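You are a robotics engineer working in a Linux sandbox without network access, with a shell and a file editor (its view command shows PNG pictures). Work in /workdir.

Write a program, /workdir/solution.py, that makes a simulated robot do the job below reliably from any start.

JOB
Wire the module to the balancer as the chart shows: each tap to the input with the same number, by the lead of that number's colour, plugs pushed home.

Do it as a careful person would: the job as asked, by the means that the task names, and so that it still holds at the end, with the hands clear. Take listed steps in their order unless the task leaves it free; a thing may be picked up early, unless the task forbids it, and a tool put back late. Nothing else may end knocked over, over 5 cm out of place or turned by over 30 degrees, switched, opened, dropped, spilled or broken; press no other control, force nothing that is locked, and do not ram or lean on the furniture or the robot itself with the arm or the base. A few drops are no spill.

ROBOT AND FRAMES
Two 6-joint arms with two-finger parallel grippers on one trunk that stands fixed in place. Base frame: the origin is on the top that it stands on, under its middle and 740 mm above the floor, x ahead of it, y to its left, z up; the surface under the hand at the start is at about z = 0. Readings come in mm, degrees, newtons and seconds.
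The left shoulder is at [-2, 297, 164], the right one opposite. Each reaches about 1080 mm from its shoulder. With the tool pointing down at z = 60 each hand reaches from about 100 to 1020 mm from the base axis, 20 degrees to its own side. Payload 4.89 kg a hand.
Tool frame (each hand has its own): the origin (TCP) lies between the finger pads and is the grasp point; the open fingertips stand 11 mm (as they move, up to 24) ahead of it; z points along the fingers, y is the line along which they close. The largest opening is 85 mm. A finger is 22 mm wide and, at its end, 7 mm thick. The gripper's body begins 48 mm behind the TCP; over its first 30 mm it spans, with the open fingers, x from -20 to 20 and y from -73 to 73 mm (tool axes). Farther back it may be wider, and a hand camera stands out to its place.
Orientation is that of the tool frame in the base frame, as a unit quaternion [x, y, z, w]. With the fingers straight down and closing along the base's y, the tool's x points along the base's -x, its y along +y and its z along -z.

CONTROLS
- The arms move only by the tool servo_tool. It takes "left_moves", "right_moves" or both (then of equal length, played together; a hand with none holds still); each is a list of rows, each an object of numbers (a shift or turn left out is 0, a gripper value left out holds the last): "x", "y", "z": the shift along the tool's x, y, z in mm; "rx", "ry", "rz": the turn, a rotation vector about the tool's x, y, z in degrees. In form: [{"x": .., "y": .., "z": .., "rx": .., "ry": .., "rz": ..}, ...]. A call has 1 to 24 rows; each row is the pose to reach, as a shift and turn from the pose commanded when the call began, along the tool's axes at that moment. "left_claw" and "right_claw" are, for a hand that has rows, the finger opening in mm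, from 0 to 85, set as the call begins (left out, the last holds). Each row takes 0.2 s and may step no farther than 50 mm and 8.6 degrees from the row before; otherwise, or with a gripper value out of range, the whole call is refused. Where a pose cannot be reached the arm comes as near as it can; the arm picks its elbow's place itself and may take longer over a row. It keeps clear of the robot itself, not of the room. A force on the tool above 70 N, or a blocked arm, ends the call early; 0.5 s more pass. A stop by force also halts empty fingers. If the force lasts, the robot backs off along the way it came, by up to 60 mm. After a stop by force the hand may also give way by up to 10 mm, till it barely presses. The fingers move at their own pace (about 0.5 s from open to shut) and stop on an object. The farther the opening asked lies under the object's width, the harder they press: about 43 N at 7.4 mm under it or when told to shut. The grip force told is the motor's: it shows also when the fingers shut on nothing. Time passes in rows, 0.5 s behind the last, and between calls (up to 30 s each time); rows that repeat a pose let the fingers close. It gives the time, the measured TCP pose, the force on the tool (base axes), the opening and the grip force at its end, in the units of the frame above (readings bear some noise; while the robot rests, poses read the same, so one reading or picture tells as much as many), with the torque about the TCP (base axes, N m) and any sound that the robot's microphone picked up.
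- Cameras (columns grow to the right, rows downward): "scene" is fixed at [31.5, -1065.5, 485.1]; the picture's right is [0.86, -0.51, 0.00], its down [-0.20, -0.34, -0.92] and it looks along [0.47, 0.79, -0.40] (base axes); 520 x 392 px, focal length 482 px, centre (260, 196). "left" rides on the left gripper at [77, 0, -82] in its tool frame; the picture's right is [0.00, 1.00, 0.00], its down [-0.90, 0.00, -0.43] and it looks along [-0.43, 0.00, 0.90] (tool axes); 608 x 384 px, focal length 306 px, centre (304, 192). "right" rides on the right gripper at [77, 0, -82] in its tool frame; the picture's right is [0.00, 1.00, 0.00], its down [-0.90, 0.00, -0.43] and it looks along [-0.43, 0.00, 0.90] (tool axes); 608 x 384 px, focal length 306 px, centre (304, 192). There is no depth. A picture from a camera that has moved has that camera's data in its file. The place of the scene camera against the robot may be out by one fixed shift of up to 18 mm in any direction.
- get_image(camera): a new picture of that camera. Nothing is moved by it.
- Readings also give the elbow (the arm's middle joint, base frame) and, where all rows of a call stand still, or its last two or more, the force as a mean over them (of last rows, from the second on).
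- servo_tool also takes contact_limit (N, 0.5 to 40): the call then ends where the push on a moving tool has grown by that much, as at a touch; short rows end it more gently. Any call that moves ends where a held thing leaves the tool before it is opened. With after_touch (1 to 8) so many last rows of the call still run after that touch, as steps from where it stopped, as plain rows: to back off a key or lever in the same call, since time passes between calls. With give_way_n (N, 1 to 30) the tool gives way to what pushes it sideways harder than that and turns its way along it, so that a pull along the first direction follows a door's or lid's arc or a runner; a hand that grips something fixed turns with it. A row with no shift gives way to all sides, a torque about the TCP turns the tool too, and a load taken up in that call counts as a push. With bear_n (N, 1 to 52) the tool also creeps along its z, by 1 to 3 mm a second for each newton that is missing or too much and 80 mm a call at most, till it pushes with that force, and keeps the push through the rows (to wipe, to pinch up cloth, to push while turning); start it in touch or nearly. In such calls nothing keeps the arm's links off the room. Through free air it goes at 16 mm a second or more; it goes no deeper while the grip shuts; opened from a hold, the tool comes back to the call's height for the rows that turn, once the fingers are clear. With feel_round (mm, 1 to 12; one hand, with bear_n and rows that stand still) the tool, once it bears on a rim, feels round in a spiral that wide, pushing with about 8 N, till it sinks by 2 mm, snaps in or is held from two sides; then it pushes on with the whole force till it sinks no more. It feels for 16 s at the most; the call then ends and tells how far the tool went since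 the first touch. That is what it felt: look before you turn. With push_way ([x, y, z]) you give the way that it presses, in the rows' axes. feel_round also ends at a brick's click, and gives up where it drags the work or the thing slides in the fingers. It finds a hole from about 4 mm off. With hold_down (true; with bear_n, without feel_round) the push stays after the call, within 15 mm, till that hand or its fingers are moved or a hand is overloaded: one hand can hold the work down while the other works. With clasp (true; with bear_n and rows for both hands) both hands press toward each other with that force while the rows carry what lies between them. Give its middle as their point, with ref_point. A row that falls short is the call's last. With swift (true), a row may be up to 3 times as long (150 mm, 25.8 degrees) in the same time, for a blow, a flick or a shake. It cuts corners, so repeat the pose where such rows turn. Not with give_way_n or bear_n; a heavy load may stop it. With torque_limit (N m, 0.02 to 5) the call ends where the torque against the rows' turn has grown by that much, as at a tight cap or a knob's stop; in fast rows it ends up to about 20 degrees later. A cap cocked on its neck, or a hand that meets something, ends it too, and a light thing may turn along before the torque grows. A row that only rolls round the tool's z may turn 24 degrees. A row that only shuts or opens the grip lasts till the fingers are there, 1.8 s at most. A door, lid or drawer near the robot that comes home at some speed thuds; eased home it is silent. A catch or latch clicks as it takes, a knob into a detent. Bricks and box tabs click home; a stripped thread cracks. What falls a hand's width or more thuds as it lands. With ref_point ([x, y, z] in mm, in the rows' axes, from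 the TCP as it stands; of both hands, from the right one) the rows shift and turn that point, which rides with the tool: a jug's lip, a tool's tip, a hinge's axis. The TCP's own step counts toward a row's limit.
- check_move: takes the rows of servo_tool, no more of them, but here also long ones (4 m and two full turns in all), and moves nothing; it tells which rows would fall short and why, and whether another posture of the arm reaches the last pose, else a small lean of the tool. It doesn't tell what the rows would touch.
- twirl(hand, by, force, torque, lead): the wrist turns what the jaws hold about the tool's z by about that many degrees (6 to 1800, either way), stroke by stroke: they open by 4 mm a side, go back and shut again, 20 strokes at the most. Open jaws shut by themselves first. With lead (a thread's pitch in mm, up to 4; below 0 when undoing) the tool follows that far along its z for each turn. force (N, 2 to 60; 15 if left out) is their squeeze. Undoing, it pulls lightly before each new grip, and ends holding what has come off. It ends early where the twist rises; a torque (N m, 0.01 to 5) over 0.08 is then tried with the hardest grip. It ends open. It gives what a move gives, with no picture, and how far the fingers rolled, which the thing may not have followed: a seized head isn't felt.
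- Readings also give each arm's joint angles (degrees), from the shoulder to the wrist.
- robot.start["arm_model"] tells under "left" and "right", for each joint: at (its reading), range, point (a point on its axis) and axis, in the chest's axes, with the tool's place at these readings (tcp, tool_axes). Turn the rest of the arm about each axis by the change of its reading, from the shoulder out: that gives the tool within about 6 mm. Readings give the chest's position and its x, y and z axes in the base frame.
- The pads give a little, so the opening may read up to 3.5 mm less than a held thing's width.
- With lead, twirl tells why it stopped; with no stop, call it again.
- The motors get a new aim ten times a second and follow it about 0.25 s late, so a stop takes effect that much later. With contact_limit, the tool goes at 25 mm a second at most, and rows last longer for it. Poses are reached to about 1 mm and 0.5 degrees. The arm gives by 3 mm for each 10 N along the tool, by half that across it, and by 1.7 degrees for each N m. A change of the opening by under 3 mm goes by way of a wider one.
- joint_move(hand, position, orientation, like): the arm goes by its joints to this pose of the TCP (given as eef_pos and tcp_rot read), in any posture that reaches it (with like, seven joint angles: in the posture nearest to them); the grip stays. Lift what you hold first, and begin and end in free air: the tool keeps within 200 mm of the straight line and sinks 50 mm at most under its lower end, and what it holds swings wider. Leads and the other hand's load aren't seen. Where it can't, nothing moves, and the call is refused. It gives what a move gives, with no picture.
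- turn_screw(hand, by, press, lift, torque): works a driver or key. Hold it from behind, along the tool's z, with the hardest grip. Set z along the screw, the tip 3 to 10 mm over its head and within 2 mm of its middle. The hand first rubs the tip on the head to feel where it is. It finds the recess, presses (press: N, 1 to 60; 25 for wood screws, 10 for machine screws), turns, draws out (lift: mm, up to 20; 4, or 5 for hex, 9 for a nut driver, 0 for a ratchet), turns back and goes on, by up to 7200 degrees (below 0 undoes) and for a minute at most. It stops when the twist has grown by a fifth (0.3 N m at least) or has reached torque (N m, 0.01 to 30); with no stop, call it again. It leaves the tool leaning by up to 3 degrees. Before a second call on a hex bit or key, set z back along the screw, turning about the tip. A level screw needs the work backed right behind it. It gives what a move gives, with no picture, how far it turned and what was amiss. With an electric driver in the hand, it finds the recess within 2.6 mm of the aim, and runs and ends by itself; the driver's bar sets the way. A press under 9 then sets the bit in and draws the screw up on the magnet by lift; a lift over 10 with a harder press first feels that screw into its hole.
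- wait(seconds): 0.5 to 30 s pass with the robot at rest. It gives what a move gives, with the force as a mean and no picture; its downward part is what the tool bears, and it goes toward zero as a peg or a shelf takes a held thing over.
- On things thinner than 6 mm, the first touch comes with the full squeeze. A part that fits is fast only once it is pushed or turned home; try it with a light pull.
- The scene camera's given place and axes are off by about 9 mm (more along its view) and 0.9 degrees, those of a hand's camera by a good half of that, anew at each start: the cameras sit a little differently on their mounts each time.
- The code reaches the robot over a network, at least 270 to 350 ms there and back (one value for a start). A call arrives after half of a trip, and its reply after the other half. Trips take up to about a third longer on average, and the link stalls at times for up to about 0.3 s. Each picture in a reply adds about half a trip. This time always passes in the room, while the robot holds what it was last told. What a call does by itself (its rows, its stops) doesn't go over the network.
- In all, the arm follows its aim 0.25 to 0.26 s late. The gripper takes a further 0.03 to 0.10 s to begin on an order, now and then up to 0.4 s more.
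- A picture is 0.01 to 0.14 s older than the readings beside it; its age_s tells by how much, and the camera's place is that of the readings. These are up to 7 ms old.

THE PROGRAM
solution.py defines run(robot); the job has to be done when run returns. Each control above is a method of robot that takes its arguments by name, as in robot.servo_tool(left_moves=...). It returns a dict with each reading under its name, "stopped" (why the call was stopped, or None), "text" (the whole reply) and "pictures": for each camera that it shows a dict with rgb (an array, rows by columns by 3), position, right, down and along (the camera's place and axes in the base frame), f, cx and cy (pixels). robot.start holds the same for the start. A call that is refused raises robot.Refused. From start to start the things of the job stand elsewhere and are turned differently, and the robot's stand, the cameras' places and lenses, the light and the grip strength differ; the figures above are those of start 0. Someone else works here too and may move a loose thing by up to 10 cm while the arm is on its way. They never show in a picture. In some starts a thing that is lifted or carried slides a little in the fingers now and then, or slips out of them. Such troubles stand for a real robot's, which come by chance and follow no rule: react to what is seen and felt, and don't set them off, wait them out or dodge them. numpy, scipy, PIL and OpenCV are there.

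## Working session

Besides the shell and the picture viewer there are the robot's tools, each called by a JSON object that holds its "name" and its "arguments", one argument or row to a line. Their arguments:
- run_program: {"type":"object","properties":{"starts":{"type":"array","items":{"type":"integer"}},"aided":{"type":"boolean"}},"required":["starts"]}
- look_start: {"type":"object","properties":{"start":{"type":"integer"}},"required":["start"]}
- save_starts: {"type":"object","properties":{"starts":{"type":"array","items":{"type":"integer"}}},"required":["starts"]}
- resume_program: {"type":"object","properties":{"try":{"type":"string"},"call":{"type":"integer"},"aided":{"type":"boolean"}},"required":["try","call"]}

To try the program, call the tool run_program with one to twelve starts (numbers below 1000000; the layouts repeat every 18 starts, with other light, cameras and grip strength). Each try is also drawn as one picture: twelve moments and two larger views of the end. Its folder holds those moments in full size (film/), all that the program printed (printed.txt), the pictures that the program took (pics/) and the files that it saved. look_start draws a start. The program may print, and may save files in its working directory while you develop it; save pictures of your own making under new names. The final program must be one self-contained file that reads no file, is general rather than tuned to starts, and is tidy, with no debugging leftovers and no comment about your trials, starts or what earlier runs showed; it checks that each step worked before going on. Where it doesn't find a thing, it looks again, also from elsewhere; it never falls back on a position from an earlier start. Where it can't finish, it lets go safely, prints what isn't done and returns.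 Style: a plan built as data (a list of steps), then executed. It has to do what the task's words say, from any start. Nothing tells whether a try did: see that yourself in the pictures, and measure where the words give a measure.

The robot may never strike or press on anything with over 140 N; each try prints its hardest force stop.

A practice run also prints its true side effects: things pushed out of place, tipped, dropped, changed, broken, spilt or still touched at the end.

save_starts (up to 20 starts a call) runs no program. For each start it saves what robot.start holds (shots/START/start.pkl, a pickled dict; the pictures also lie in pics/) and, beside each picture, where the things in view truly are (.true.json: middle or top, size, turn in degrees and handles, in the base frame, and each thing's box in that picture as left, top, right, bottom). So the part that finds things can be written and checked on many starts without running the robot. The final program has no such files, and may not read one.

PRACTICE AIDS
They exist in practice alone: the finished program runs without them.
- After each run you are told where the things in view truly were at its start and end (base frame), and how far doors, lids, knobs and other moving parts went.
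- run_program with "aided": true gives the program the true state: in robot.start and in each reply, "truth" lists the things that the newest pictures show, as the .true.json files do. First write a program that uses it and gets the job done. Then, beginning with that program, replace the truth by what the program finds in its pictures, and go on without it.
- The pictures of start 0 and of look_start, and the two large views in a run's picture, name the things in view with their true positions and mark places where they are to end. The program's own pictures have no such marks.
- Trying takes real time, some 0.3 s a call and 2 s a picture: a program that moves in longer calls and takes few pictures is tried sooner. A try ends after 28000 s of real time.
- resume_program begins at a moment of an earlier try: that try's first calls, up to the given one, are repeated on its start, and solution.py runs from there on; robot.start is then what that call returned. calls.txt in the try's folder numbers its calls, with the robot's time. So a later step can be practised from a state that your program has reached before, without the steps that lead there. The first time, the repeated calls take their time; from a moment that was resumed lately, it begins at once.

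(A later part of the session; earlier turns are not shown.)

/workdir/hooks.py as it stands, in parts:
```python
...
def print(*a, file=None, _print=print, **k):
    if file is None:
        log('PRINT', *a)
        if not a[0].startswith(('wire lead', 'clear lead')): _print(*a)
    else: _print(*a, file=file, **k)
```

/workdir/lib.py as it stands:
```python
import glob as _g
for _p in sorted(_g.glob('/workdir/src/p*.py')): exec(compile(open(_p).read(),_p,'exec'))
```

```bash
cd /workdir && cat src/p1_body.py
```

```text
"""Wire the module to the balancer: eight leads, sixteen right-angle banana plugs.

A plug that stands is taken from above.  A plug that lies is taken by its pin and passed
in the air to the other hand, which then holds it pin-down.  A plug that cannot be taken
either way is first moved to a free place.  Lengths are in mm, poses are 4 x 4 matrices.
"""
import contextlib
import functools
import itertools
from collections import namedtuple

import cv2
import numpy as np
from scipy import ndimage
from scipy.optimize import least_squares, linear_sum_assignment
from scipy.sparse.csgraph import dijkstra
from scipy.spatial.transform import Rotation

HANDS = ("left", "right")
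OTHER = {"left": "right", "right": "left"}
SIDE = {"left": 1.0, "right": -1.0}
UP = np.array([0.0, 0.0, 1.0])
DOWN = np.diag([-1.0, 1.0, -1.0])


class Trouble(Exception):
    """A step did not work out; the caller looks again and tries another way."""


class NoWay(Trouble):
    """A hand has no clear way to where it is wanted."""


class Blocked(Trouble):
    """A lead keeps getting under a plug that is pushed into its socket."""


# ---------------------------------------------------------------- poses

def pose(position=(0, 0, 0), axes=np.eye(3)):
    T = np.eye(4)
    T[:3, :3], T[:3, 3] = axes, position
    return T


def turn(axis, degrees):
    return Rotation.from_rotvec(unit(axis) * degrees, degrees=True).as_matrix()


def unit(v):
    v = np.asarray(v, float)
    return v / (np.linalg.norm(v, axis=-1, keepdims=True) + 1e-12)


def frame(z, x):
    """Axes with the given z, and x as near to the given one as it can be."""
    z = unit(z)
    x = unit(x - z * np.dot(x, z))
    return np.column_stack([x, np.cross(z, x), z])


def inverse(T):
    return pose(-T[:3, :3].T @ T[:3, 3], T[:3, :3].T)


def carry(T, points):
    return np.asarray(points) @ T[:3, :3].T + T[:3, 3]


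def shifted(T, by):
    return pose(T[:3, 3] + by, T[:3, :3])


def backed(T, by):
    return shifted(T, -by * T[:3, 2])


def jiggled(poses, spread, random):
    """Each pose shifted and turned at random along its own axes; the spread is in mm and degrees."""
    steps = random.normal(size=(len(poses), 6)) * spread * random.uniform(0.2, 1.3, (len(poses), 1))
    change = np.tile(np.eye(4), (len(poses), 1, 1))
    change[:, :3, :3], change[:, :3, 3] = Rotation.from_rotvec(steps[:, 3:], degrees=True).as_matrix(), steps[:, :3]
    return poses @ change


def angle_between(A, B):
    return np.degrees(np.arccos(np.clip((np.sum(A[..., :3, :3] * B[..., :3, :3], axis=(-2, -1)) - 1) / 2, -1, 1)))


def distance(a, b):
    return float(np.linalg.norm(np.subtract(a, b)))


def dots(a, b):
    return np.sum(a * b, axis=-1)


def wrapped(degrees):
    return (degrees + 180) % 360 - 180


def bearing(v):
    return np.degrees(np.arctan2(v[..., 1], v[..., 0]))


def heading(T):
    """The bearing of the x axis once the pose is swung, the shortest way, till its z points down."""
    return np.degrees(np.arctan2(T[..., 1, 0] + T[..., 0, 1], T[..., 0, 0] - T[..., 1, 1]))


class Box:
    """A solid box: the pose of its middle, its size, and the paints that parts of it could be taken for."""

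    def __init__(self, T, size, paints=()):
        self.T, self.half, self.paints = T, np.asarray(size, float) / 2, paints

    def gap(self, points):
        """Signed distance of the points from the box."""
        return box_gap(np.abs((points - self.T[:3, 3]) @ self.T[:3, :3]) - self.half)

    def corners(self):
        return carry(self.T, np.array(list(itertools.product((-1, 1), repeat=3))) * self.half)

    def hit(self, eye, rays, swell=0.0):
        """How many ray lengths from the eye each ray meets the box (infinite if never), and on which face."""
        start, rays = (eye - self.T[:3, 3]) @ self.T[:3, :3], rays @ self.T[:3, :3] + 1e-9
        middle, spread = -start / rays, (self.half + swell) / np.abs(rays)
        enter, leave = (middle - spread).max(axis=-1), (middle + spread).min(axis=-1)
        return np.where((enter < leave) & (enter > 0), enter, np.inf), (middle - spread).argmax(axis=-1)


def box_gap(beyond):
    """Signed distance from a box, given how far a point is beyond its faces along each axis."""
    return np.linalg.norm(np.maximum(beyond, 0), axis=-1) + np.minimum(beyond.max(axis=-1), 0)


# ---------------------------------------------------------------- the robot's body

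SHOULDER = np.array([60.0, -420.0, 164.0])
UPPER_ARM, FOREARM, WRIST_ASIDE, WRIST_OUT, TOOL_LENGTH = 425.0, 392.0, 134.0, 100.0, 242.0
JOINT_LOW = np.array([-165, -90, 12, -60, 14, -172])
JOINT_HIGH = np.array([98, 105, 158, 265, 166, 172])
LINK_RADII = np.array([80, 68, 64, 50, 48, 48, 48, 50, 62, 62, 44, 42, 42, 42, 44, 44, 44, 44, 44, 42, 42])
FOOT_BALLS, FOREARM_BALLS = 2, slice(9, 18)
JOINT_SWEEP = np.array([10.0, 10.0, 7.0, 5.0, 4.5, 2.0])


def solve_arm(hand, poses):
    """Joint angles, how far they are within the arm's limits, and the middles of balls that cover its links."""
    poses = np.asarray(poses).reshape(-1, 4, 4)
    mirror = np.array([1.0, -SIDE[hand], 1.0])
    x, z, p = (poses[:, :3, k] * mirror for k in (0, 2, 3))
    wrist = p - TOOL_LENGTH * z - SHOULDER
    radius = np.hypot(wrist[:, 0], wrist[:, 1])
    q1 = np.arctan2(wrist[:, 1], wrist[:, 0]) - np.arcsin(np.minimum(WRIST_ASIDE / radius, 1))
    out = np.column_stack([np.cos(q1), np.sin(q1), 0 * q1])
    aside = np.cross(UP, out)
    n = unit(np.cross(z, aside))
    end = wrist - WRIST_OUT * n - WRIST_ASIDE * aside
    far, high = dots(end, out), end[:, 2]
    bend = (far ** 2 + high ** 2 - UPPER_ARM ** 2 - FOREARM ** 2) / (2 * UPPER_ARM * FOREARM)
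    q3 = np.arccos(np.clip(bend, -1, 1))
    q2 = np.arctan2(far, high) - np.arctan2(FOREARM * np.sin(q3), UPPER_ARM + FOREARM * np.cos(q3))
    q4 = q2 + q3 + np.arctan2(n[:, 2], dots(n, out))
    q5 = np.arccos(np.clip(dots(z, aside), -1, 1))
    q6 = np.arctan2(dots(np.cross(-n, x), z), dots(-n, x))
    q = np.degrees(np.column_stack([q1, q2, q3, q4, q5, q6]))
    slack = np.minimum(radius - WRIST_ASIDE - 25, 10 * np.minimum(q - JOINT_LOW, JOINT_HIGH - q).min(axis=1))
    elbow = UPPER_ARM * (np.sin(q2)[:, None] * out + np.cos(q2)[:, None] * UP)
    balls = [0 * out - 110 * UP, 0 * out]
    balls += [138 * aside + t * elbow for t in np.linspace(0, 1, 7)]
    balls += [elbow + t * (end - elbow) for t in np.linspace(0, 1, 6)]
    balls += [end - 20 * aside, end + 70 * aside, wrist - 115 * n, wrist - 15 * z, wrist + 40 * z, wrist + 85 * z]
    return q, slack, (np.stack(balls, axis=1) + SHOULDER) * mirror


def place_tool(hand, joints):
    """The poses of the tool at these joint angles."""
    q1, q2, q3, q4, q5, q6 = np.radians(joints).T[..., None]
    out = np.hstack([np.cos(q1), np.sin(q1), 0 * q1])
    aside = np.cross(UP, out)
    n = np.cos(q4 - q2 - q3) * out + np.sin(q4 - q2 - q3) * UP
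    z = np.cos(q5) * aside + np.sin(q5) * np.cross(aside, n)
    x = -np.cos(q6) * n - np.sin(q6) * np.cross(z, n)
    end = sum(length * (np.sin(q) * out + np.cos(q) * UP) for length, q in ((UPPER_ARM, q2), (FOREARM, q2 + q3)))
    p = SHOULDER + end + WRIST_OUT * n + WRIST_ASIDE * aside + TOOL_LENGTH * z
    x, z, p = (v * [1, -SIDE[hand], 1] for v in (x, z, p))
    poses = np.tile(np.eye(4), (len(p), 1, 1))
    poses[:, :3] = np.stack([x, np.cross(z, x), z, p], axis=2)
    return poses


def wrist_yaw(hand, poses):
    """How far the joints turn the tool about the vertical, whole turns included."""
    joints = solve_arm(hand, poses)[0]
    return SIDE[hand] * (joints[:, 5] - joints[:, 0])


def fingertip(opening):
    """How far the fingertips stand ahead of the TCP."""
    return 23.8 - 57.0 + np.sqrt(57.0 ** 2 - max(opening / 2 - 5, 0) ** 2)


@functools.cache
def hand_balls(opening):
    """Balls that cover the hand, as rows of x, y, z, radius in the tool frame; the fingers come first."""
    h, tip = opening / 2, fingertip(opening)
    balls = []
    for s in (-1, 1):
        balls += [(x, s * (h + 3.2), tip - z, 3.2) for x in (-8, 0, 8) for z in (3.2, 12, 24)]
        balls += [(x, s * (h + 9), tip - z, 4.2) for x in (-4, 4) for z in (10, 22, 34)]
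    for s in (-1, 1):
        balls += [(x, s * (h + y), tip - z, 10) for x in (-5, 5) for y, z in ((8, 46), (23, 51))]
        balls += [(0, s * (h / 2 + 38), -50, 15), (0, s * (h / 4 + 52), -72, 15), (0, s * (h / 2 + 10), -52, 20)]
    balls += [(0, -22, -82, 24), (0, 22, -82, 24), (0, 0, -128, 42), (-42, 0, -94, 20), (-42, 0, -114, 20),
              (81, 0, -101, 23), (53, 0, -116, 10)]
    return np.array(balls, float)


FINGER_BALLS = 30
COARSE_BALLS = np.r_[0:FINGER_BALLS:4, FINGER_BALLS:len(hand_balls(0))]


def finger_blocks(opening):
    """Middles and sizes of the blocks that make up the finger on the tool's +y side."""
    h, tip = opening / 2, fingertip(opening)
    spans = np.array([[[-11, h, tip - 38], [11, h + 6.5, tip]], [[-8, h, tip - 42], [8, h + 13, tip - 6]],
                      [[-15, h, tip - 62], [15, h + 33, tip - 42]], [[-20, -20, -150], [20, 70, tip - 62]]])
    return zip(spans.mean(axis=1), spans[:, 1] - spans[:, 0])


def hand_gap(points, opening):
    """Distance of points (tool frame) from the fingers and their linkage."""
    folded = np.concatenate([np.abs(points[..., :2]), points[..., 2:]], axis=-1)
    return np.min([box_gap(np.abs(folded - middle) - size / 2) for middle, size in finger_blocks(opening)], axis=0)


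Posture = namedtuple("Posture", "joints slack links hand radii")


def posture(hand, poses, opening):
    poses = np.asarray(poses).reshape(-1, 4, 4)
    joints, slack, links = solve_arm(hand, poses)
    balls = hand_balls(round(opening))
    placed = balls[:, :3] @ poses[:, :3, :3].transpose(0, 2, 1) + poses[:, None, :3, 3]
    return Posture(joints, slack, links, placed, balls[:, 3])


def ball_gap(a, radii_a, b, radii_b):
    """For each pose, the least distance between two sets of balls."""
    squares = dots(a, a)[:, :, None] + dots(b, b)[:, None, :] - 2 * a @ b.transpose(0, 2, 1)
    return (np.sqrt(np.maximum(squares, 0)) - radii_a[:, None] - radii_b).min(axis=(1, 2))


MAST = np.array([[10, 0, 35, 70], [-50, 0, 90, 60]] + [[-80 - 22 * k, 0, 160 + 70 * k, 45] for k in range(10)], float)


def self_gap(a):
    """How far the hand and wrist are from their own arm and from the mast, beyond what they must keep."""
    ends = np.concatenate([a.hand[:, 3::6], a.hand[:, -7:], a.links[:, -6:]], axis=1)
    radii = np.concatenate([a.radii[3::6] + 24, a.radii[-7:] + [24, 24, 0, 0, 0, 0, 0], LINK_RADII[-6:]])
    own = ball_gap(ends, radii, a.links[:, :7], LINK_RADII[:7]) - 22
    forearm = ball_gap(a.hand[:, -7:], a.radii[-7:], a.links[:, 9:14], LINK_RADII[9:14]) - 12
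    body = np.concatenate([ends, a.links[:, FOOT_BALLS:-6]], axis=1)
    mast = ball_gap(body, np.concatenate([radii, LINK_RADII[FOOT_BALLS:-6]]), MAST[None, :, :3], MAST[:, 3]) - 15
    return np.minimum(np.minimum(own, forearm), mast)


def hands_gap(a, b):
    """How far two hands are from each other, beyond what they must keep; fingers may meet."""
    n = FINGER_BALLS
    return np.minimum(ball_gap(a.hand[:, n:], a.radii[n:], b.hand, b.radii),
                      ball_gap(a.hand[:, :n], a.radii[:n], b.hand[:, n:], b.radii[n:])) - 6


def arms_gap(a, b):
    """How far two arms are from each other, beyond what they must keep."""
    return np.min([hands_gap(a, b), ball_gap(a.links, LINK_RADII, b.links, LINK_RADII) - 30,
                   ball_gap(a.links, LINK_RADII, b.hand[:, COARSE_BALLS], b.radii[COARSE_BALLS]) - 25,
                   ball_gap(a.hand[:, COARSE_BALLS], a.radii[COARSE_BALLS], b.links, LINK_RADII) - 25], axis=0)


def room_gap(a, solids, margin):
    """How far an arm is from the bench and the solids, beyond the margin (links keep more)."""
    middles = np.concatenate([a.hand, a.links[:, FOOT_BALLS + 1:]], axis=1)
    radii = np.concatenate([a.radii, LINK_RADII[FOOT_BALLS + 1:] + 15])
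    radii = radii + np.reshape(margin, (-1, 1)) * (np.arange(len(radii)) < len(a.radii))
    gap = (middles[..., 2] - radii).min(axis=1)
    for solid in solids:
        gap = np.minimum(gap, (solid.gap(middles) - radii).min(axis=1))
    return gap
```

```bash
cd /workdir && cat src/p2_rig.py; cat build.py; python3 build.py && (timeout 300 python3 fake.py 2 | uniq -c | tail -15)
```

```text
# ---------------------------------------------------------------- moving

STEP_MM, STEP_DEGREES = 46.0, 8.3
SWIFT_MM, SWIFT_DEGREES = 75.0, 17.0
LEASH, CARRY_LIMIT = 335.0, 9.0
PARKING = {hand: [pose([x, SIDE[hand] * y, z], DOWN) for x, y, z in
                  ((400, 370, 380), (400, 520, 380), (430, 220, 400), (370, 380, 580), (330, 660, 560), (200, 200, 580),
                   (130, 760, 480))]
           for hand in HANDS}
Load = namedtuple("Load", "clearance anchor leash")


def straight(A, B, step=STEP_MM):
    """Poses on the straight line from A (left out) to B."""
    count = int(max(distance(A[:3, 3], B[:3, 3]) / step, angle_between(A, B) / STEP_DEGREES)) + 1
    swing = Rotation.from_matrix(A[:3, :3].T @ B[:3, :3]).as_rotvec()
    return [pose(A[:3, 3] + t * (B[:3, 3] - A[:3, 3]), A[:3, :3] @ Rotation.from_rotvec(t * swing).as_matrix())
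            for t in np.arange(1, count + 1) / count]


def through(stops, step=STEP_MM):
    """Poses on straight lines from the first stop (left out) through the others."""
    return [T for A, B in itertools.pairwise(stops) for T in straight(A, B, step)]


def sweep(a, b):
    """Roughly how far the hand moves between two sets of joint angles."""
    return np.linalg.norm((a - b) * JOINT_SWEEP, axis=-1)


def joint_line(a, b, step=22.0):
    return np.linspace(a, b, int(sweep(a, b) / step) + 2)[1:]


def joint_path(hand, a, b, step, degrees):
    """Poses of the tool, at most so far apart, as the joints turn evenly from a (left out) to b."""
    poses = place_tool(hand, np.linspace(a, b, 21))
    longest = max(np.linalg.norm(np.diff(poses[:, :3, 3], axis=0), axis=1).max() / step,
                  angle_between(poses[1:], poses[:-1]).max() / degrees)
    return list(place_tool(hand, np.linspace(a, b, int(20 * longest) + 2)[1:]))


def explore(start, goal, allowed, patience, random):
    """Joint angles that lead from start to goal in allowed lines, found by growing a tree from each; or None."""
    trees = [[[start]], [[goal]]]
    for count in range(patience):
        branches, own = {}, count % 2
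        target = trees[own][random.integers(len(trees[own]))][-1]
        target = target + random.normal(size=6) * random.choice([25, 60, 130, 260]) / JOINT_SWEEP
        for k in (own, 1 - own):
            branch = trees[k][sweep(np.array([branch[-1] for branch in trees[k]]), target).argmin()]
            line = joint_line(branch[-1], target)
            free = np.cumprod(allowed(line)).sum()
            if free == len(line) or free > 2:
                target = line[-1] if free == len(line) else line[free - 2]
                branches[k] = branch + [target]
                trees[k].append(branches[k])
            if k not in branches:
                break
        else:
            if free == len(line):
                stops = branches[0] + branches[1][-2::-1]
                kept = [0]
                while kept[-1] < len(stops) - 1:
                    kept.append(next(k for k in range(len(stops) - 1, 0, -1)
                                     if k == kept[-1] + 1 or allowed(joint_line(stops[kept[-1]], stops[k])).all()))
                return [stops[k] for k in kept]
    return None


class Rig:
    """The two arms: their readings, and moves that keep clear of the room and of each other."""

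    def __init__(self, robot):
        self.robot = robot
        self.solids, self.loose, self.wiring, self.aside, self.loads, self.mat = [], [], [], {}, {}, {}
        self.at, self.opening, self.squeeze, self.force = {}, {}, {}, {}
        self.stopped, self.random = None, np.random.default_rng(0)
        self.mount = {hand: (np.eye(4), np.zeros(3)) for hand in HANDS}
        self.read(robot.start)
        self.aim = dict(self.at)

    def read(self, reply):
        self.time = reply["t"]
        for hand in HANDS:
            axes = Rotation.from_quat(reply[hand + "_tcp_rot"]).as_matrix()
            self.at[hand] = pose(reply[hand + "_eef_pos"] + self.mount[hand][1], axes)
            self.opening[hand], self.squeeze[hand] = reply[hand + "_grip_width"], reply[hand + "_grip_force"]
            self.force[hand] = np.array(reply[hand + "_wrist_force"])

    def adopt(self, mounts):
        """Take over each camera's place on its hand and each arm's shift against the bench."""
        for hand in HANDS:
            change = mounts[hand][1] - self.mount[hand][1]
            self.at[hand], self.aim[hand] = shifted(self.at[hand], change), shifted(self.aim[hand], change)
        self.mount = mounts

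    def picture(self, hand):
        return View(hand, self.robot.get_image(camera=hand)["pictures"][hand], self)

    def play(self, paths, claws=None, **options):
        """Run the hands along their lists of poses.  True if they came to the ends."""
        count = max(len(path) for path in paths.values())
        paths = {hand: list(path) + [path[-1]] * (count - len(path)) for hand, path in paths.items()}
        arguments = {hand + "_claw": float(opening) for hand, opening in (claws or {}).items()}
        first = 0
        while first < count:
            last = first + 1
            while last < min(count, first + 24) and all(
                    angle_between(self.aim[hand], path[last]) < 165 for hand, path in paths.items()):
                last += 1
            for hand, path in paths.items():
                arguments[hand + "_moves"] = [self.row(inverse(self.aim[hand]) @ T) for T in path[first:last]]
            try:
                reply = self.robot.servo_tool(**arguments, **options)
            except self.robot.Refused as refusal:
                raise Trouble(f"a move was refused: {refusal}")
            self.read(reply)
            self.stopped = reply["stopped"]
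            arrived = self.stopped is None
            for hand, path in paths.items():
                at, goal = self.at[hand], path[last - 1]
                off = max(distance(at[:3, 3], goal[:3, 3]) - 0.5 * np.linalg.norm(self.force[hand]), 3 * angle_between(at, goal))
                arrived &= off < 14
                if self.stopped and angle_between(self.aim[hand], goal) < 1 and angle_between(at, goal) < 2:
                    self.aim[hand] = pose(at[:3, 3], goal[:3, :3])
                else:
                    short = off > 4 or f"{hand} hand out of reach" in reply["text"]
                    self.aim[hand] = at if self.stopped or short or "bear_n" in options else goal
            if not arrived:
                return False
            arguments, first = {}, last
        return True

    @staticmethod
    def row(T):
        values = np.concatenate([T[:3, 3], Rotation.from_matrix(T[:3, :3]).as_rotvec(degrees=True)])
        return dict(zip(("x", "y", "z", "rx", "ry", "rz"), map(float, values)))

    def line(self, hand, goal, step=STEP_MM, **options):
        return self.play({hand: straight(self.aim[hand], goal, step)}, **options)

    def settle(self, hand, goal, tolerance, limit):
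        """Go to the goal and nudge the hand till its readings agree.  False if it touched something."""
        if not self.line(hand, goal, contact_limit=limit):
            return False
        for _ in range(5):
            error = carry(goal, [0, 0, 35]) - carry(self.at[hand], [0, 0, 35])
            if np.linalg.norm(error - 0.6 * goal[:3, 2] * (error @ goal[:3, 2])) < tolerance:
                break
            if not self.line(hand, shifted(self.aim[hand], 0.65 * error), contact_limit=limit):
                return False
        return True

    def claw(self, hand, opening):
        self.play({hand: [self.aim[hand]]}, {hand: opening})
        return self.opening[hand]

    def furnish(self, solids, loose, wiring):
        """Take note of what the arms must not touch, and of the spaces where loose and wired leads may be."""
        self.solids, self.loose, self.wiring = solids, loose + wiring, wiring
        for hand in HANDS:
            parked = [posture(hand, T, 85) for T in PARKING[hand][3:]]
            self.aside[hand] = [arm for arm in parked if room_gap(arm, solids, 8)[0] > 0]

    def gap(self, hand, poses, opening, margin=8.0, other=None):
        """For each pose, the room to spare; the other arm stands as given, or else makes way as best it can."""
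        own = posture(hand, poses, opening)
        apart = np.max([arms_gap(own, arm) for arm in ([other] if other else self.aside[OTHER[hand]])], axis=0)
        above = [(space.gap(own.links[:, FOREARM_BALLS]) - LINK_RADII[FOREARM_BALLS]).min(axis=1) for space in self.wiring]
        return np.min([room_gap(own, self.solids, margin), self_gap(own), apart, own.slack, *above], axis=0)

    def headroom(self, hand, poses, opening, spaces=None):
        """For each pose, how far the hand is above these spaces, or else above all where leads and plugs may be."""
        own = posture(hand, poses, opening)
        return np.min([(space.gap(own.hand) - own.radii).min(axis=1) for space in spaces or self.loose], axis=0)

    def standing(self, hand):
        return posture(hand, self.aim[hand], self.opening[hand])

    def corridor(self, hand, goal, opening):
        """A test of joint angles on the way to the goal: clear of all things, above the loose leads except at
        the ends, and within reach of a held lead's other end."""
        other, load = self.standing(OTHER[hand]), self.loads.get(hand, Load(0.0, None, 0.0))
        ends = np.array([self.aim[hand], goal])
        end_joints, end_headroom = solve_arm(hand, ends)[0], self.headroom(hand, ends, opening)
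        cramped = min(self.gap(hand, ends[0], opening, -2, other)[0] - 1.5, 0)

        def allowed(joints):
            poses, away = place_tool(hand, joints), sweep(joints[:, None], end_joints)
            good = self.gap(hand, poses, opening, np.minimum(0.1 * away.min(axis=1) - 2, 8), other) >= cramped * (away[:, 0] < 200)
            aside = np.linalg.norm(poses[:, None, :2, 3] - ends[:, :2, 3], axis=2)
            good &= self.headroom(hand, poses, opening) > np.minimum((end_headroom + 1.5 * aside - 12).min(axis=1), load.clearance - 6)
            if load.anchor is not None:
                leash = max(load.leash, distance(ends[0, :3, 3], load.anchor) + 15)
                good &= np.linalg.norm(poses[:, :3, 3] - load.anchor, axis=1) < leash
            return good

        return allowed

    def route(self, hand, goal, opening, patience):
        """A clear path to the goal: up, across and down if that will do, or else any that can be found."""
        allowed, clearance = self.corridor(hand, goal, opening), self.loads[hand].clearance if hand in self.loads else 0
        first, last = solve_arm(hand, [self.aim[hand], goal])[0]
        if not allowed(last[None])[0] or distance(place_tool(hand, last[None])[0], goal) > 0.1:
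            return None
        ends = []
        for T in (self.aim[hand], goal):
            raised = [shifted(T, UP * by) for by in range(0, 260, 10)]
            ends.append(raised[np.argmax(self.headroom(hand, raised, opening) > clearance + 2)])
        top = max(T[2, 3] for T in ends)
        for way in [ends] + [[shifted(T, UP * (top + rise - T[2, 3])) for T in ends] for rise in (0, 30, 80)]:
            stops = [first, *solve_arm(hand, way)[0], last]
            if allowed(np.vstack([joint_line(a, b) for a, b in itertools.pairwise(stops)])).all():
                break
        else:
            stops = explore(first, last, allowed, patience, self.random)
        if stops is None:
            return None
        steps = (STEP_MM, STEP_DEGREES) if hand in self.loads else (SWIFT_MM, SWIFT_DEGREES)
        legs = [joint_path(hand, a, b, *steps) for a, b in itertools.pairwise(stops) if sweep(a, b) > 0.01] or [[goal]]
        return [T for leg in legs for T in leg + leg[-1:] * (hand not in self.loads)]

    def go(self, hand, goal, patience, claw=None):
        """Go to the goal if there is a route; with a plug or among the wiring, feel for a caught lead on the way."""
        early = claw is not None and claw < self.opening[hand] + 2
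        opening = claw if early else self.opening[hand]
        path = self.route(hand, goal, opening, patience)
        if path is None:
            return False
        low = (self.headroom(hand, [self.aim[hand]] + path, opening, self.wiring) < 0) | (hand in self.loads)
        for careful, part in itertools.groupby(zip(low[:-1] | low[1:], path), key=lambda stop: stop[0]):
            start, part = self.aim[hand], [T for _, T in part]
            manner = {"contact_limit": CARRY_LIMIT} if careful else {"swift": True}
            arrived = self.play({hand: through([start] + part) if careful else part}, {hand: claw} if early else None, **manner)
            if self.stopped:
                if careful and hand not in self.loads:
                    self.unhook(hand, start)
                raise Trouble(f"the {hand} hand was stopped on its way")
            if not arrived:
                return False
        if claw is not None and not early:
            self.claw(hand, claw)
        return True

    def unhook(self, hand, start):
        """Take an empty hand that a lead has caught back to where it started, a little aside, and out along its fingers."""
        aside = shifted(start, [*self.random.uniform(-20, 20, 2), 0])
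        detour = [aside, backed(aside, 70)]
        clear = self.gap(hand, through([start] + detour, 20), self.opening[hand], 2, self.standing(OTHER[hand])).min() > 0
        self.play({hand: through([self.aim[hand], start] + detour * bool(clear))}, contact_limit=CARRY_LIMIT)

    def travel(self, hand, goal, claw=None):
        """Take the hand to the goal; the other hand, if it is empty, makes way."""
        other = OTHER[hand]
        fixed = self.standing(other) if other in self.loads else None
        if self.gap(hand, goal, self.opening[hand] if claw is None else claw, -2, fixed)[0] > 0:
            for patience in (0, 100, 250):
                if patience > 100 and not self.loads:
                    self.park(hand, [self.aim[other]])
                if patience and fixed is None:
                    line = joint_line(*solve_arm(hand, [self.aim[hand], goal])[0], 120)
                    self.park(other, [*place_tool(hand, line), shifted(goal, UP * 80)])
                if self.go(hand, goal, patience, claw):
                    return
        raise NoWay(f"the {hand} hand finds no clear way")

    def park(self, hand, wanted):
        """Take an empty hand well away from the poses that are wanted for the other one."""
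        other = posture(OTHER[hand], wanted, 85)
        places = [self.aim[hand]] + [T for T in PARKING[hand] if self.gap(hand, T, 85)[0] > 0]
        merit = np.array([min(arms_gap(posture(hand, T, 85), other).min(), 120)
                          - 0.04 * distance(T[:3, 3], self.aim[hand][:3, 3]) for T in places])
        for k in itertools.takewhile(lambda k: k > 0, np.argsort(-merit)[:4]):
            if self.go(hand, places[k], 80):
                return
import sys,glob
parts=sorted(glob.glob('/workdir/src/p*.py'))+sys.argv[1:]
open('/workdir/solution.py','w').write(''.join(open(p).read() for p in parts))
      1 --- seed 2 [275. 200.]
      1 800 DROP orange [335. 472.  37.]
      2 wire lead 7: its plug cannot be taken where it lies
      1 wire lead 7: the fingers shut to 0 mm
     22 wire lead 7: its plug cannot be taken where it lies
      1 wire lead 7: the fingers shut to 0 mm
      1 All eight leads are wired.
      1 seed 2: ok 16 t 4959 pics 514 cpu 190 {'pin': 16, 'top': 28, 'body': 3, 'lead': 2, 'ends': 1} {'DROP': 1} {'travel': 24, 'park': 11, 'study': 29, 'choose': 54, 'connect': 102, 'inspect': 9, 'insert': 19, 'meetings': 8, 'hand_over': 10, 'free': 74}
```

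```bash
cd /workdir && sed -i 's/JOINT_HIGH = np.array(\[98, 105, 158,/JOINT_HIGH = np.array([98, 105, 160,/' src/p1_body.py && cp -r src src_v12 && python3 build.py hooks.py && mkdir -p /tmp/sc && cd /tmp/sc && PYTHONPATH=/workdir python3 -c "import solution; print('ok')" && cd /workdir && sed -n 1,200p fake.py
```

```text
Traceback (most recent call last):
  File "<string>", line 1, in <module>
    import solution; print('ok')
    ^^^^^^^^^^^^^^^
  File "/workdir/solution.py", line 12, in <module>
    import cv2
ModuleNotFoundError: No module named 'cv2'
```

```bash
cd /tmp/sc && PYTHONPATH=/workdir:$PYTHONPATH python3 -c "import solution; print('ok')" && cd /workdir && sed -n 1,200p fake.py
```

```text
ok
"""offline harness: real planning code, stubbed vision, kinematic fake robot.  python3 fake.py SEED.."""
import sys, pickle, time, os, glob, lib
from lib import *
import dv
np.set_printoptions(precision=0, suppress=True, linewidth=200)
FITS = pickle.load(open('/workdir/fits.pkl', 'rb'))
if not os.path.exists('/workdir/layouts.pkl'):
    L = {}
    for s in sorted({o['s'] for o in FITS}):
        d = dv.load(f'runs/010_start{s}/data.pkl'); b = dv.bench_of(d); L[s] = dict(rows=b.rows, chart=b.chart)
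    pickle.dump(L, open('/workdir/layouts.pkl', 'wb'))
LAY = pickle.load(open('/workdir/layouts.pkl', 'rb'))
VERB = '-v' in sys.argv; sys.argv = [a for a in sys.argv if a != '-v']
class World:
    class Refused(Exception): pass
    def __init__(w, seed):
        r = w.r = np.random.default_rng(seed); s = sorted(LAY)[seed % 8]; L = LAY[s]; old = L['rows']['balancer']
        d = np.zeros(3) if seed < 8 else np.array([r.choice([225, 275]) - old[0], r.uniform(-200, 200) - old[1], 0])
        w.rows = {k: v + d for k, v in L['rows'].items()}; w.chart = shifted(L['chart'], d); w.plugs = []; w.t = 0; w.notes = []
        xb, yc = w.rows['balancer'][:2]
        for k, c in enumerate(COLOURS):
            P = [dict(colour=c, T=shifted(o['T'], d), pts=o['pts'] + d, own=o['own']) for o in FITS if o['s'] == s and o['key'][0] == c][:2]
            while len(P) < 2:
                x = xb + (210 if P and P[0]['T'][0, 3] < xb + 100 else -30)
                P.append(dict(colour=c)); w.lay(P[-1], np.array([x + (50 if x > xb else -40), yc + (1 if k < 4 else -1) * r.uniform(230, 330), 0]))
            for p in P: p.update(hand=None, socket=None)
            P[0]['mate'], P[1]['mate'] = P[1], P[0]; w.plugs += P
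        w.at = {'left': pose([560, 20, 360], DOWN), 'right': pose([451, -435, 356], DOWN)}; w.cmd = dict(w.at); w.width = {h: 85. for h in HANDS}; w.start = w.reply()
    def lay(w, p, place, yaw=None):
        r = w.r; yaw = r.uniform(0, 360) if yaw is None else yaw
        p['T'] = T = pose(place * [1, 1, 0] + UP * 7, turn(UP, yaw) @ turn([1, 0, 0], r.choice([90, -90])))
        p['pts'] = np.array([carry(T, [x, y, 8 + z]) for x in range(10, 60, 2) for y in (-1, 1) for z in (-1, 1)]); p['own'] = np.ones(len(p['pts']), bool)
    def note(w, *a):
        w.notes.append(a[0]); print(f'{w.t:.0f}', *a)
    def reply(w, text='', stopped=None):
        d = dict(text=text, stopped=stopped, t=w.t)
        for h in HANDS: d.update({h + '_tcp_rot': Rotation.from_matrix(w.at[h][:3, :3]).as_quat(), h + '_eef_pos': w.at[h][:3, 3].copy(), h + '_grip_width': w.width[h], h + '_wrist_force': [0, 0, 0], h + '_grip_force': 0})
        return d
    def claw(w, h, to):
        held = [p for p in w.plugs if p['hand'] == h]
        if to == 45.5 and w.want is not None and not held:
            p, kind = w.want; w.want = None; p.update(hand=h, kind=kind, socket=None, grip=inverse(w.at[h]) @ p['T']); w.width[h] = 50; return
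        if to == 14 and not held: w.width[h] = to; return
        if to in (4, 22, 40) and w.want is not None and w.want[1] in FACES: to = 0
        if to > 0:
            for p in held:
                p['hand'] = None
                if p['socket'] is None:
                    if p['kind'] == 'ends': continue
                    if p['T'][2, 3] > 30 and p['kind'] != 'lead': w.note('DROP', p['colour'], p['T'][:3, 3])
                    w.lay(p, p['T'][:3, 3], np.degrees(np.arctan2(p['T'][1, 0], p['T'][0, 0])))
            w.width[h] = to; return
        if held: return
        w.width[h] = 0
        if w.want is not None:
            p, kind = w.want; w.want = None
            if w.r.random() < w.miss: return
            p.update(hand=h, kind=kind, socket=None, grip=Hold(h, kind, w.at[h], p['T'], None).grip); w.width[h] = dict(top=12.8, pin=3.9, body=13, lead=3, ends=32, sides=13, length=50)[kind]
    want, miss = None, 0.04
    def servo_tool(w, contact_limit=None, swift=False, **k):
        text, stopped = '', None; start = dict(w.cmd); w.t += 0.9
        hands = [h for h in HANDS if h + '_moves' in k]; assert len(hands) == 1; h = hands[0]; rows = k[h + '_moves']; assert 1 <= len(rows) <= 24
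        if h + '_claw' in k: w.claw(h, k[h + '_claw'])
        last = start[h]; P = []
        for row in rows:
            T = start[h] @ small_pose(np.array(list(row.values())))
            if distance(T[:3, 3], last[:3, 3]) > (150 if swift else 50) or angle_between(T, last) > (25.8 if swift else 8.6): w.note('REFUSED'); raise w.Refused('step')
            P.append(T); last = T
        own = posture(h, P, w.width[h]); other = posture(OTHER[h], w.at[OTHER[h]], w.width[OTHER[h]])
        ag, sg, rg = arms_gap(own, other), self_gap(own), room_gap(own, JOB.rig.solids, 0)
        for n, T in enumerate(P):
            if ag[n] < -8 or sg[n] < -8 or own.slack[n] < -20:
                w.note('SHORT', h, T[:3, 3], ag[n].round(), sg[n].round(), own.slack[n].round(), STACK[-3:]); text += f'{h} hand out of reach\n'; break
            if rg[n] < -4: w.note('COLLIDE', h, T[:3, 3], rg[n].round(), STACK[-3:])
            w.t += max(0.2, distance(T[:3, 3], w.at[h][:3, 3]) / 25 if contact_limit else 0)
            for p in w.plugs:
                if p['hand'] == h:
                    p['T'] = T @ p['grip']; m = p['mate']; far = distance(p['T'][:3, 3], m['T'][:3, 3])
                    for key in [Socket(b, n) for b in SOCKET_TOP for n in range(8)]:
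                        e = p['T'][:3, 3] - JOB.bench.seated(key)[:3, 3]
                        if np.hypot(*e[:2]) < 2 and e[2] < 0 and T[2, 3] < w.at[h][2, 3]:
                            T = shifted(T, -UP * e[2]); p['T'] = T @ p['grip']; p['socket'] = key; text += 'heard: snap\n'; stopped = 'limit'
                    if far > 345 and m['socket'] is None and m['T'][2, 2] > -0.9:
                        w.lay(m, p['T'][:3, 3] + unit(m['T'][:3, 3] - p['T'][:3, 3]) * 345)
                    elif far > 375: w.note('TAUT', p['colour'], round(far), STACK[-3:])
                elif p['socket'] and w.width[h] == 0:
                    e = carry(T, UP * TIP) - carry(p['T'], -UP * 16)
                    if np.hypot(*e[:2]) < 5 and e[2] < 0: T = shifted(T, -UP * e[2]); stopped = 'limit'
            w.at[h] = T
            if stopped: break
        w.cmd[h] = w.at[h]
        return w.reply(text, stopped)
class FakeView(View):
    def __getstate__(v): return {}
    def __init__(v, hand, rig):
        v.hand, v.f, v.middle = hand, 306, np.array([304, 192.]); v.rgb = BLANK[..., :3]; v.shares = BLANK; v.known_depth = FAR; v.told = rig.at[hand] @ CAMERA_IN_TOOL; v.correct(np.eye(4), np.zeros(3))
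BLANK, FAR = np.zeros((384, 608, 10), np.uint8), np.full((384, 608), np.inf, np.float32)
def look(b, hand, T=None):
    if T is not None: b.rig.travel(hand, T)
    W.t += 0.6; W.pics += 1; return FakeView(hand, b.rig)
World.pics = 0; Bench.look = look
lib.find_row = lambda views, name: W.rows[name].copy()
lib.calibrate = lambda views, rows: ({h: (np.eye(4), np.zeros(3)) for h in HANDS}, rows, 1.0)
FakeView.mat = np.ones(3); lib.paint_table = lambda m: 1
def read_chart(b): b.chart = W.chart; b.furnish(); return list(COLOURS)
Bench.read_chart = read_chart
Bench.row_seen = lambda b, v, box: W.rows[box].copy(); Bench.label_seen = lambda b, v: W.rows['module'].copy()
def seen(views, c): return [p for p in W.plugs if p['colour'] == c and any(v.sees(p['T'][:3, 3]) for v in views)]
Bench.spots = lambda b, views, c, least=1: [(p['T'][:3, 3] + 1.5, 0.5) for p in seen(views, c)]
Bench.standing_spots = lambda b, views, c: [h for h in b.holes() + UP * 16 for p in seen(views, c) if distance(h, p['T'][:3, 3]) < 4]
def nearest(c, point): return min((p for p in W.plugs if p['colour'] == c), key=lambda p: distance(p['T'][:3, 3], point))
lib.fit_plug = lambda views, c, point, things, strips, holes: Fit(nearest(c, point)['T'], 0.8, 0.1)
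def fit_held(views, c, tool, grip, kind):
    p = nearest(c, tool[:3, 3]); return inverse(tool) @ p['T'], 0.7
lib.fit_held = fit_held
lib.clutter = lambda views, T, c, reach: Clutter(nearest(c, T[:3, 3])['pts'], nearest(c, T[:3, 3])['own'], nearest(c, T[:3, 3])['own'])
STACK = []
def traced(cls, name, show=None):
    f = getattr(cls, name)
    def g(self, *a):
        STACK.append(name)
        if VERB and show: print(f'{W.t:.0f}', name, *show(self, *a))
        if name == 'seize': W.target = nearest(a[2], a[1][:3, 3]); W.kinds.append(a[0].kind)
        if name == 'shut': W.want = (W.target, a[1])
        t = time.process_time()
        try: return f(self, *a)
        except Trouble as e:
            if name in ('hand_over', 'insert', 'tow', 'press'): pickle.dump((JOB, a), open(f'/workdir/v/fail_{SEED}_{W.t:.0f}_{name}.pkl', 'wb'))
            raise
        finally:
            if name in ('park', 'travel') and time.process_time() - t > 2.5:
                r = JOB.rig; print(f'{W.t:.0f} slow', STACK[-3:], a[0], round(time.process_time() - t), [(r.aim[h][:3, 3], (r.aim[h][:3, 2] * 10)) for h in HANDS]); pickle.dump((JOB, a), open(f'/workdir/v/fail_{SEED}_{W.t:.0f}_{name}.pkl', 'wb'))
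            STACK.pop(); CPU[name] = CPU.get(name, 0) + time.process_time() - t
    setattr(cls, name, g)
for n in ('shut', 'receive', 'inspect', 'press', 'approach', 'withdraw', 'meetings'): traced(Handler, n)
traced(Handler, 'push_in', lambda s, home: (int(heading(home)), int(s.hold.winding(s.rig.at[s.hold.hand])[0])))
for n in ('park', 'travel'): traced(Rig, n)
traced(Job, 'choose'); traced(Job, 'study'); traced(Job, 'connect', lambda s, l, *a: ('====', l.colour)); traced(Job, 'free', lambda s, l, *a: ('====', l.colour))
traced(Handler, 'seize', lambda s, g, T, c, co, a: (g.kind, g.hand, round(g.merit, 1), T[:3, 3], a)); traced(Handler, 'hand_over', lambda *a: ()); traced(Handler, 'insert', lambda s, k: (k,)); traced(Handler, 'put_down', lambda s, p, o: (p,)); traced(Handler, 'give_up', lambda *a: ()); traced(Handler, 'tow', lambda *a: ())
_travel = Rig.travel
def parts(rig, hand, P, opening, other):
    own = posture(hand, P, opening); return np.array([room_gap(own, rig.solids, 8), self_gap(own), arms_gap(own, other), own.slack])
def travel(rig, hand, goal, claw=None):
    try: return _travel(rig, hand, goal, claw)
    except NoWay:
        if rig.loads and STACK[-1:] != ['inspect'] and (VERB or 0):
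            o = rig.standing(OTHER[hand]); op = rig.opening[hand]; L = rig.loads.get(hand)
            P = [rig.aim[hand]] + straight(rig.aim[hand], goal, 20); G = parts(rig, hand, P, op, o)
            print('   noway', hand, STACK[-2:], 'from', rig.aim[hand][:3, 3], rig.aim[hand][:3, 2] * 10, 'to', goal[:3, 3], goal[:3, 2] * 10, 'other', rig.aim[OTHER[hand]][:3, 3], 'gaps start', G[:, 0], 'goal', G[:, -1], 'min', G.min(1), 'leash', L and L.anchor is not None and (round(distance(L.anchor, goal[:3, 3])), round(L.leash)))
        raise
Rig.travel = travel
_init = Job.__init__
def init(j, robot):
    global JOB
    JOB = j; _init(j, robot)
Job.__init__ = init
if __name__ == '__main__':
  from collections import Counter
  for seed in map(int, sys.argv[1:]):
    SEED = seed
    W = World(seed); W.kinds = []; CPU = {}; t = time.process_time(); print('--- seed', seed, W.rows['balancer'][:2])
    run(W)
    ok = sum(p['socket'] is not None and COLOURS[p['socket'].number] == p['colour'] for p in W.plugs)
    print(f'seed {seed}: ok {ok} t {W.t:.0f} pics {W.pics} cpu {time.process_time() - t:.0f}', dict(Counter(W.kinds)), dict(Counter(W.notes)), {k: round(v) for k, v in CPU.items() if v > 4})
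```

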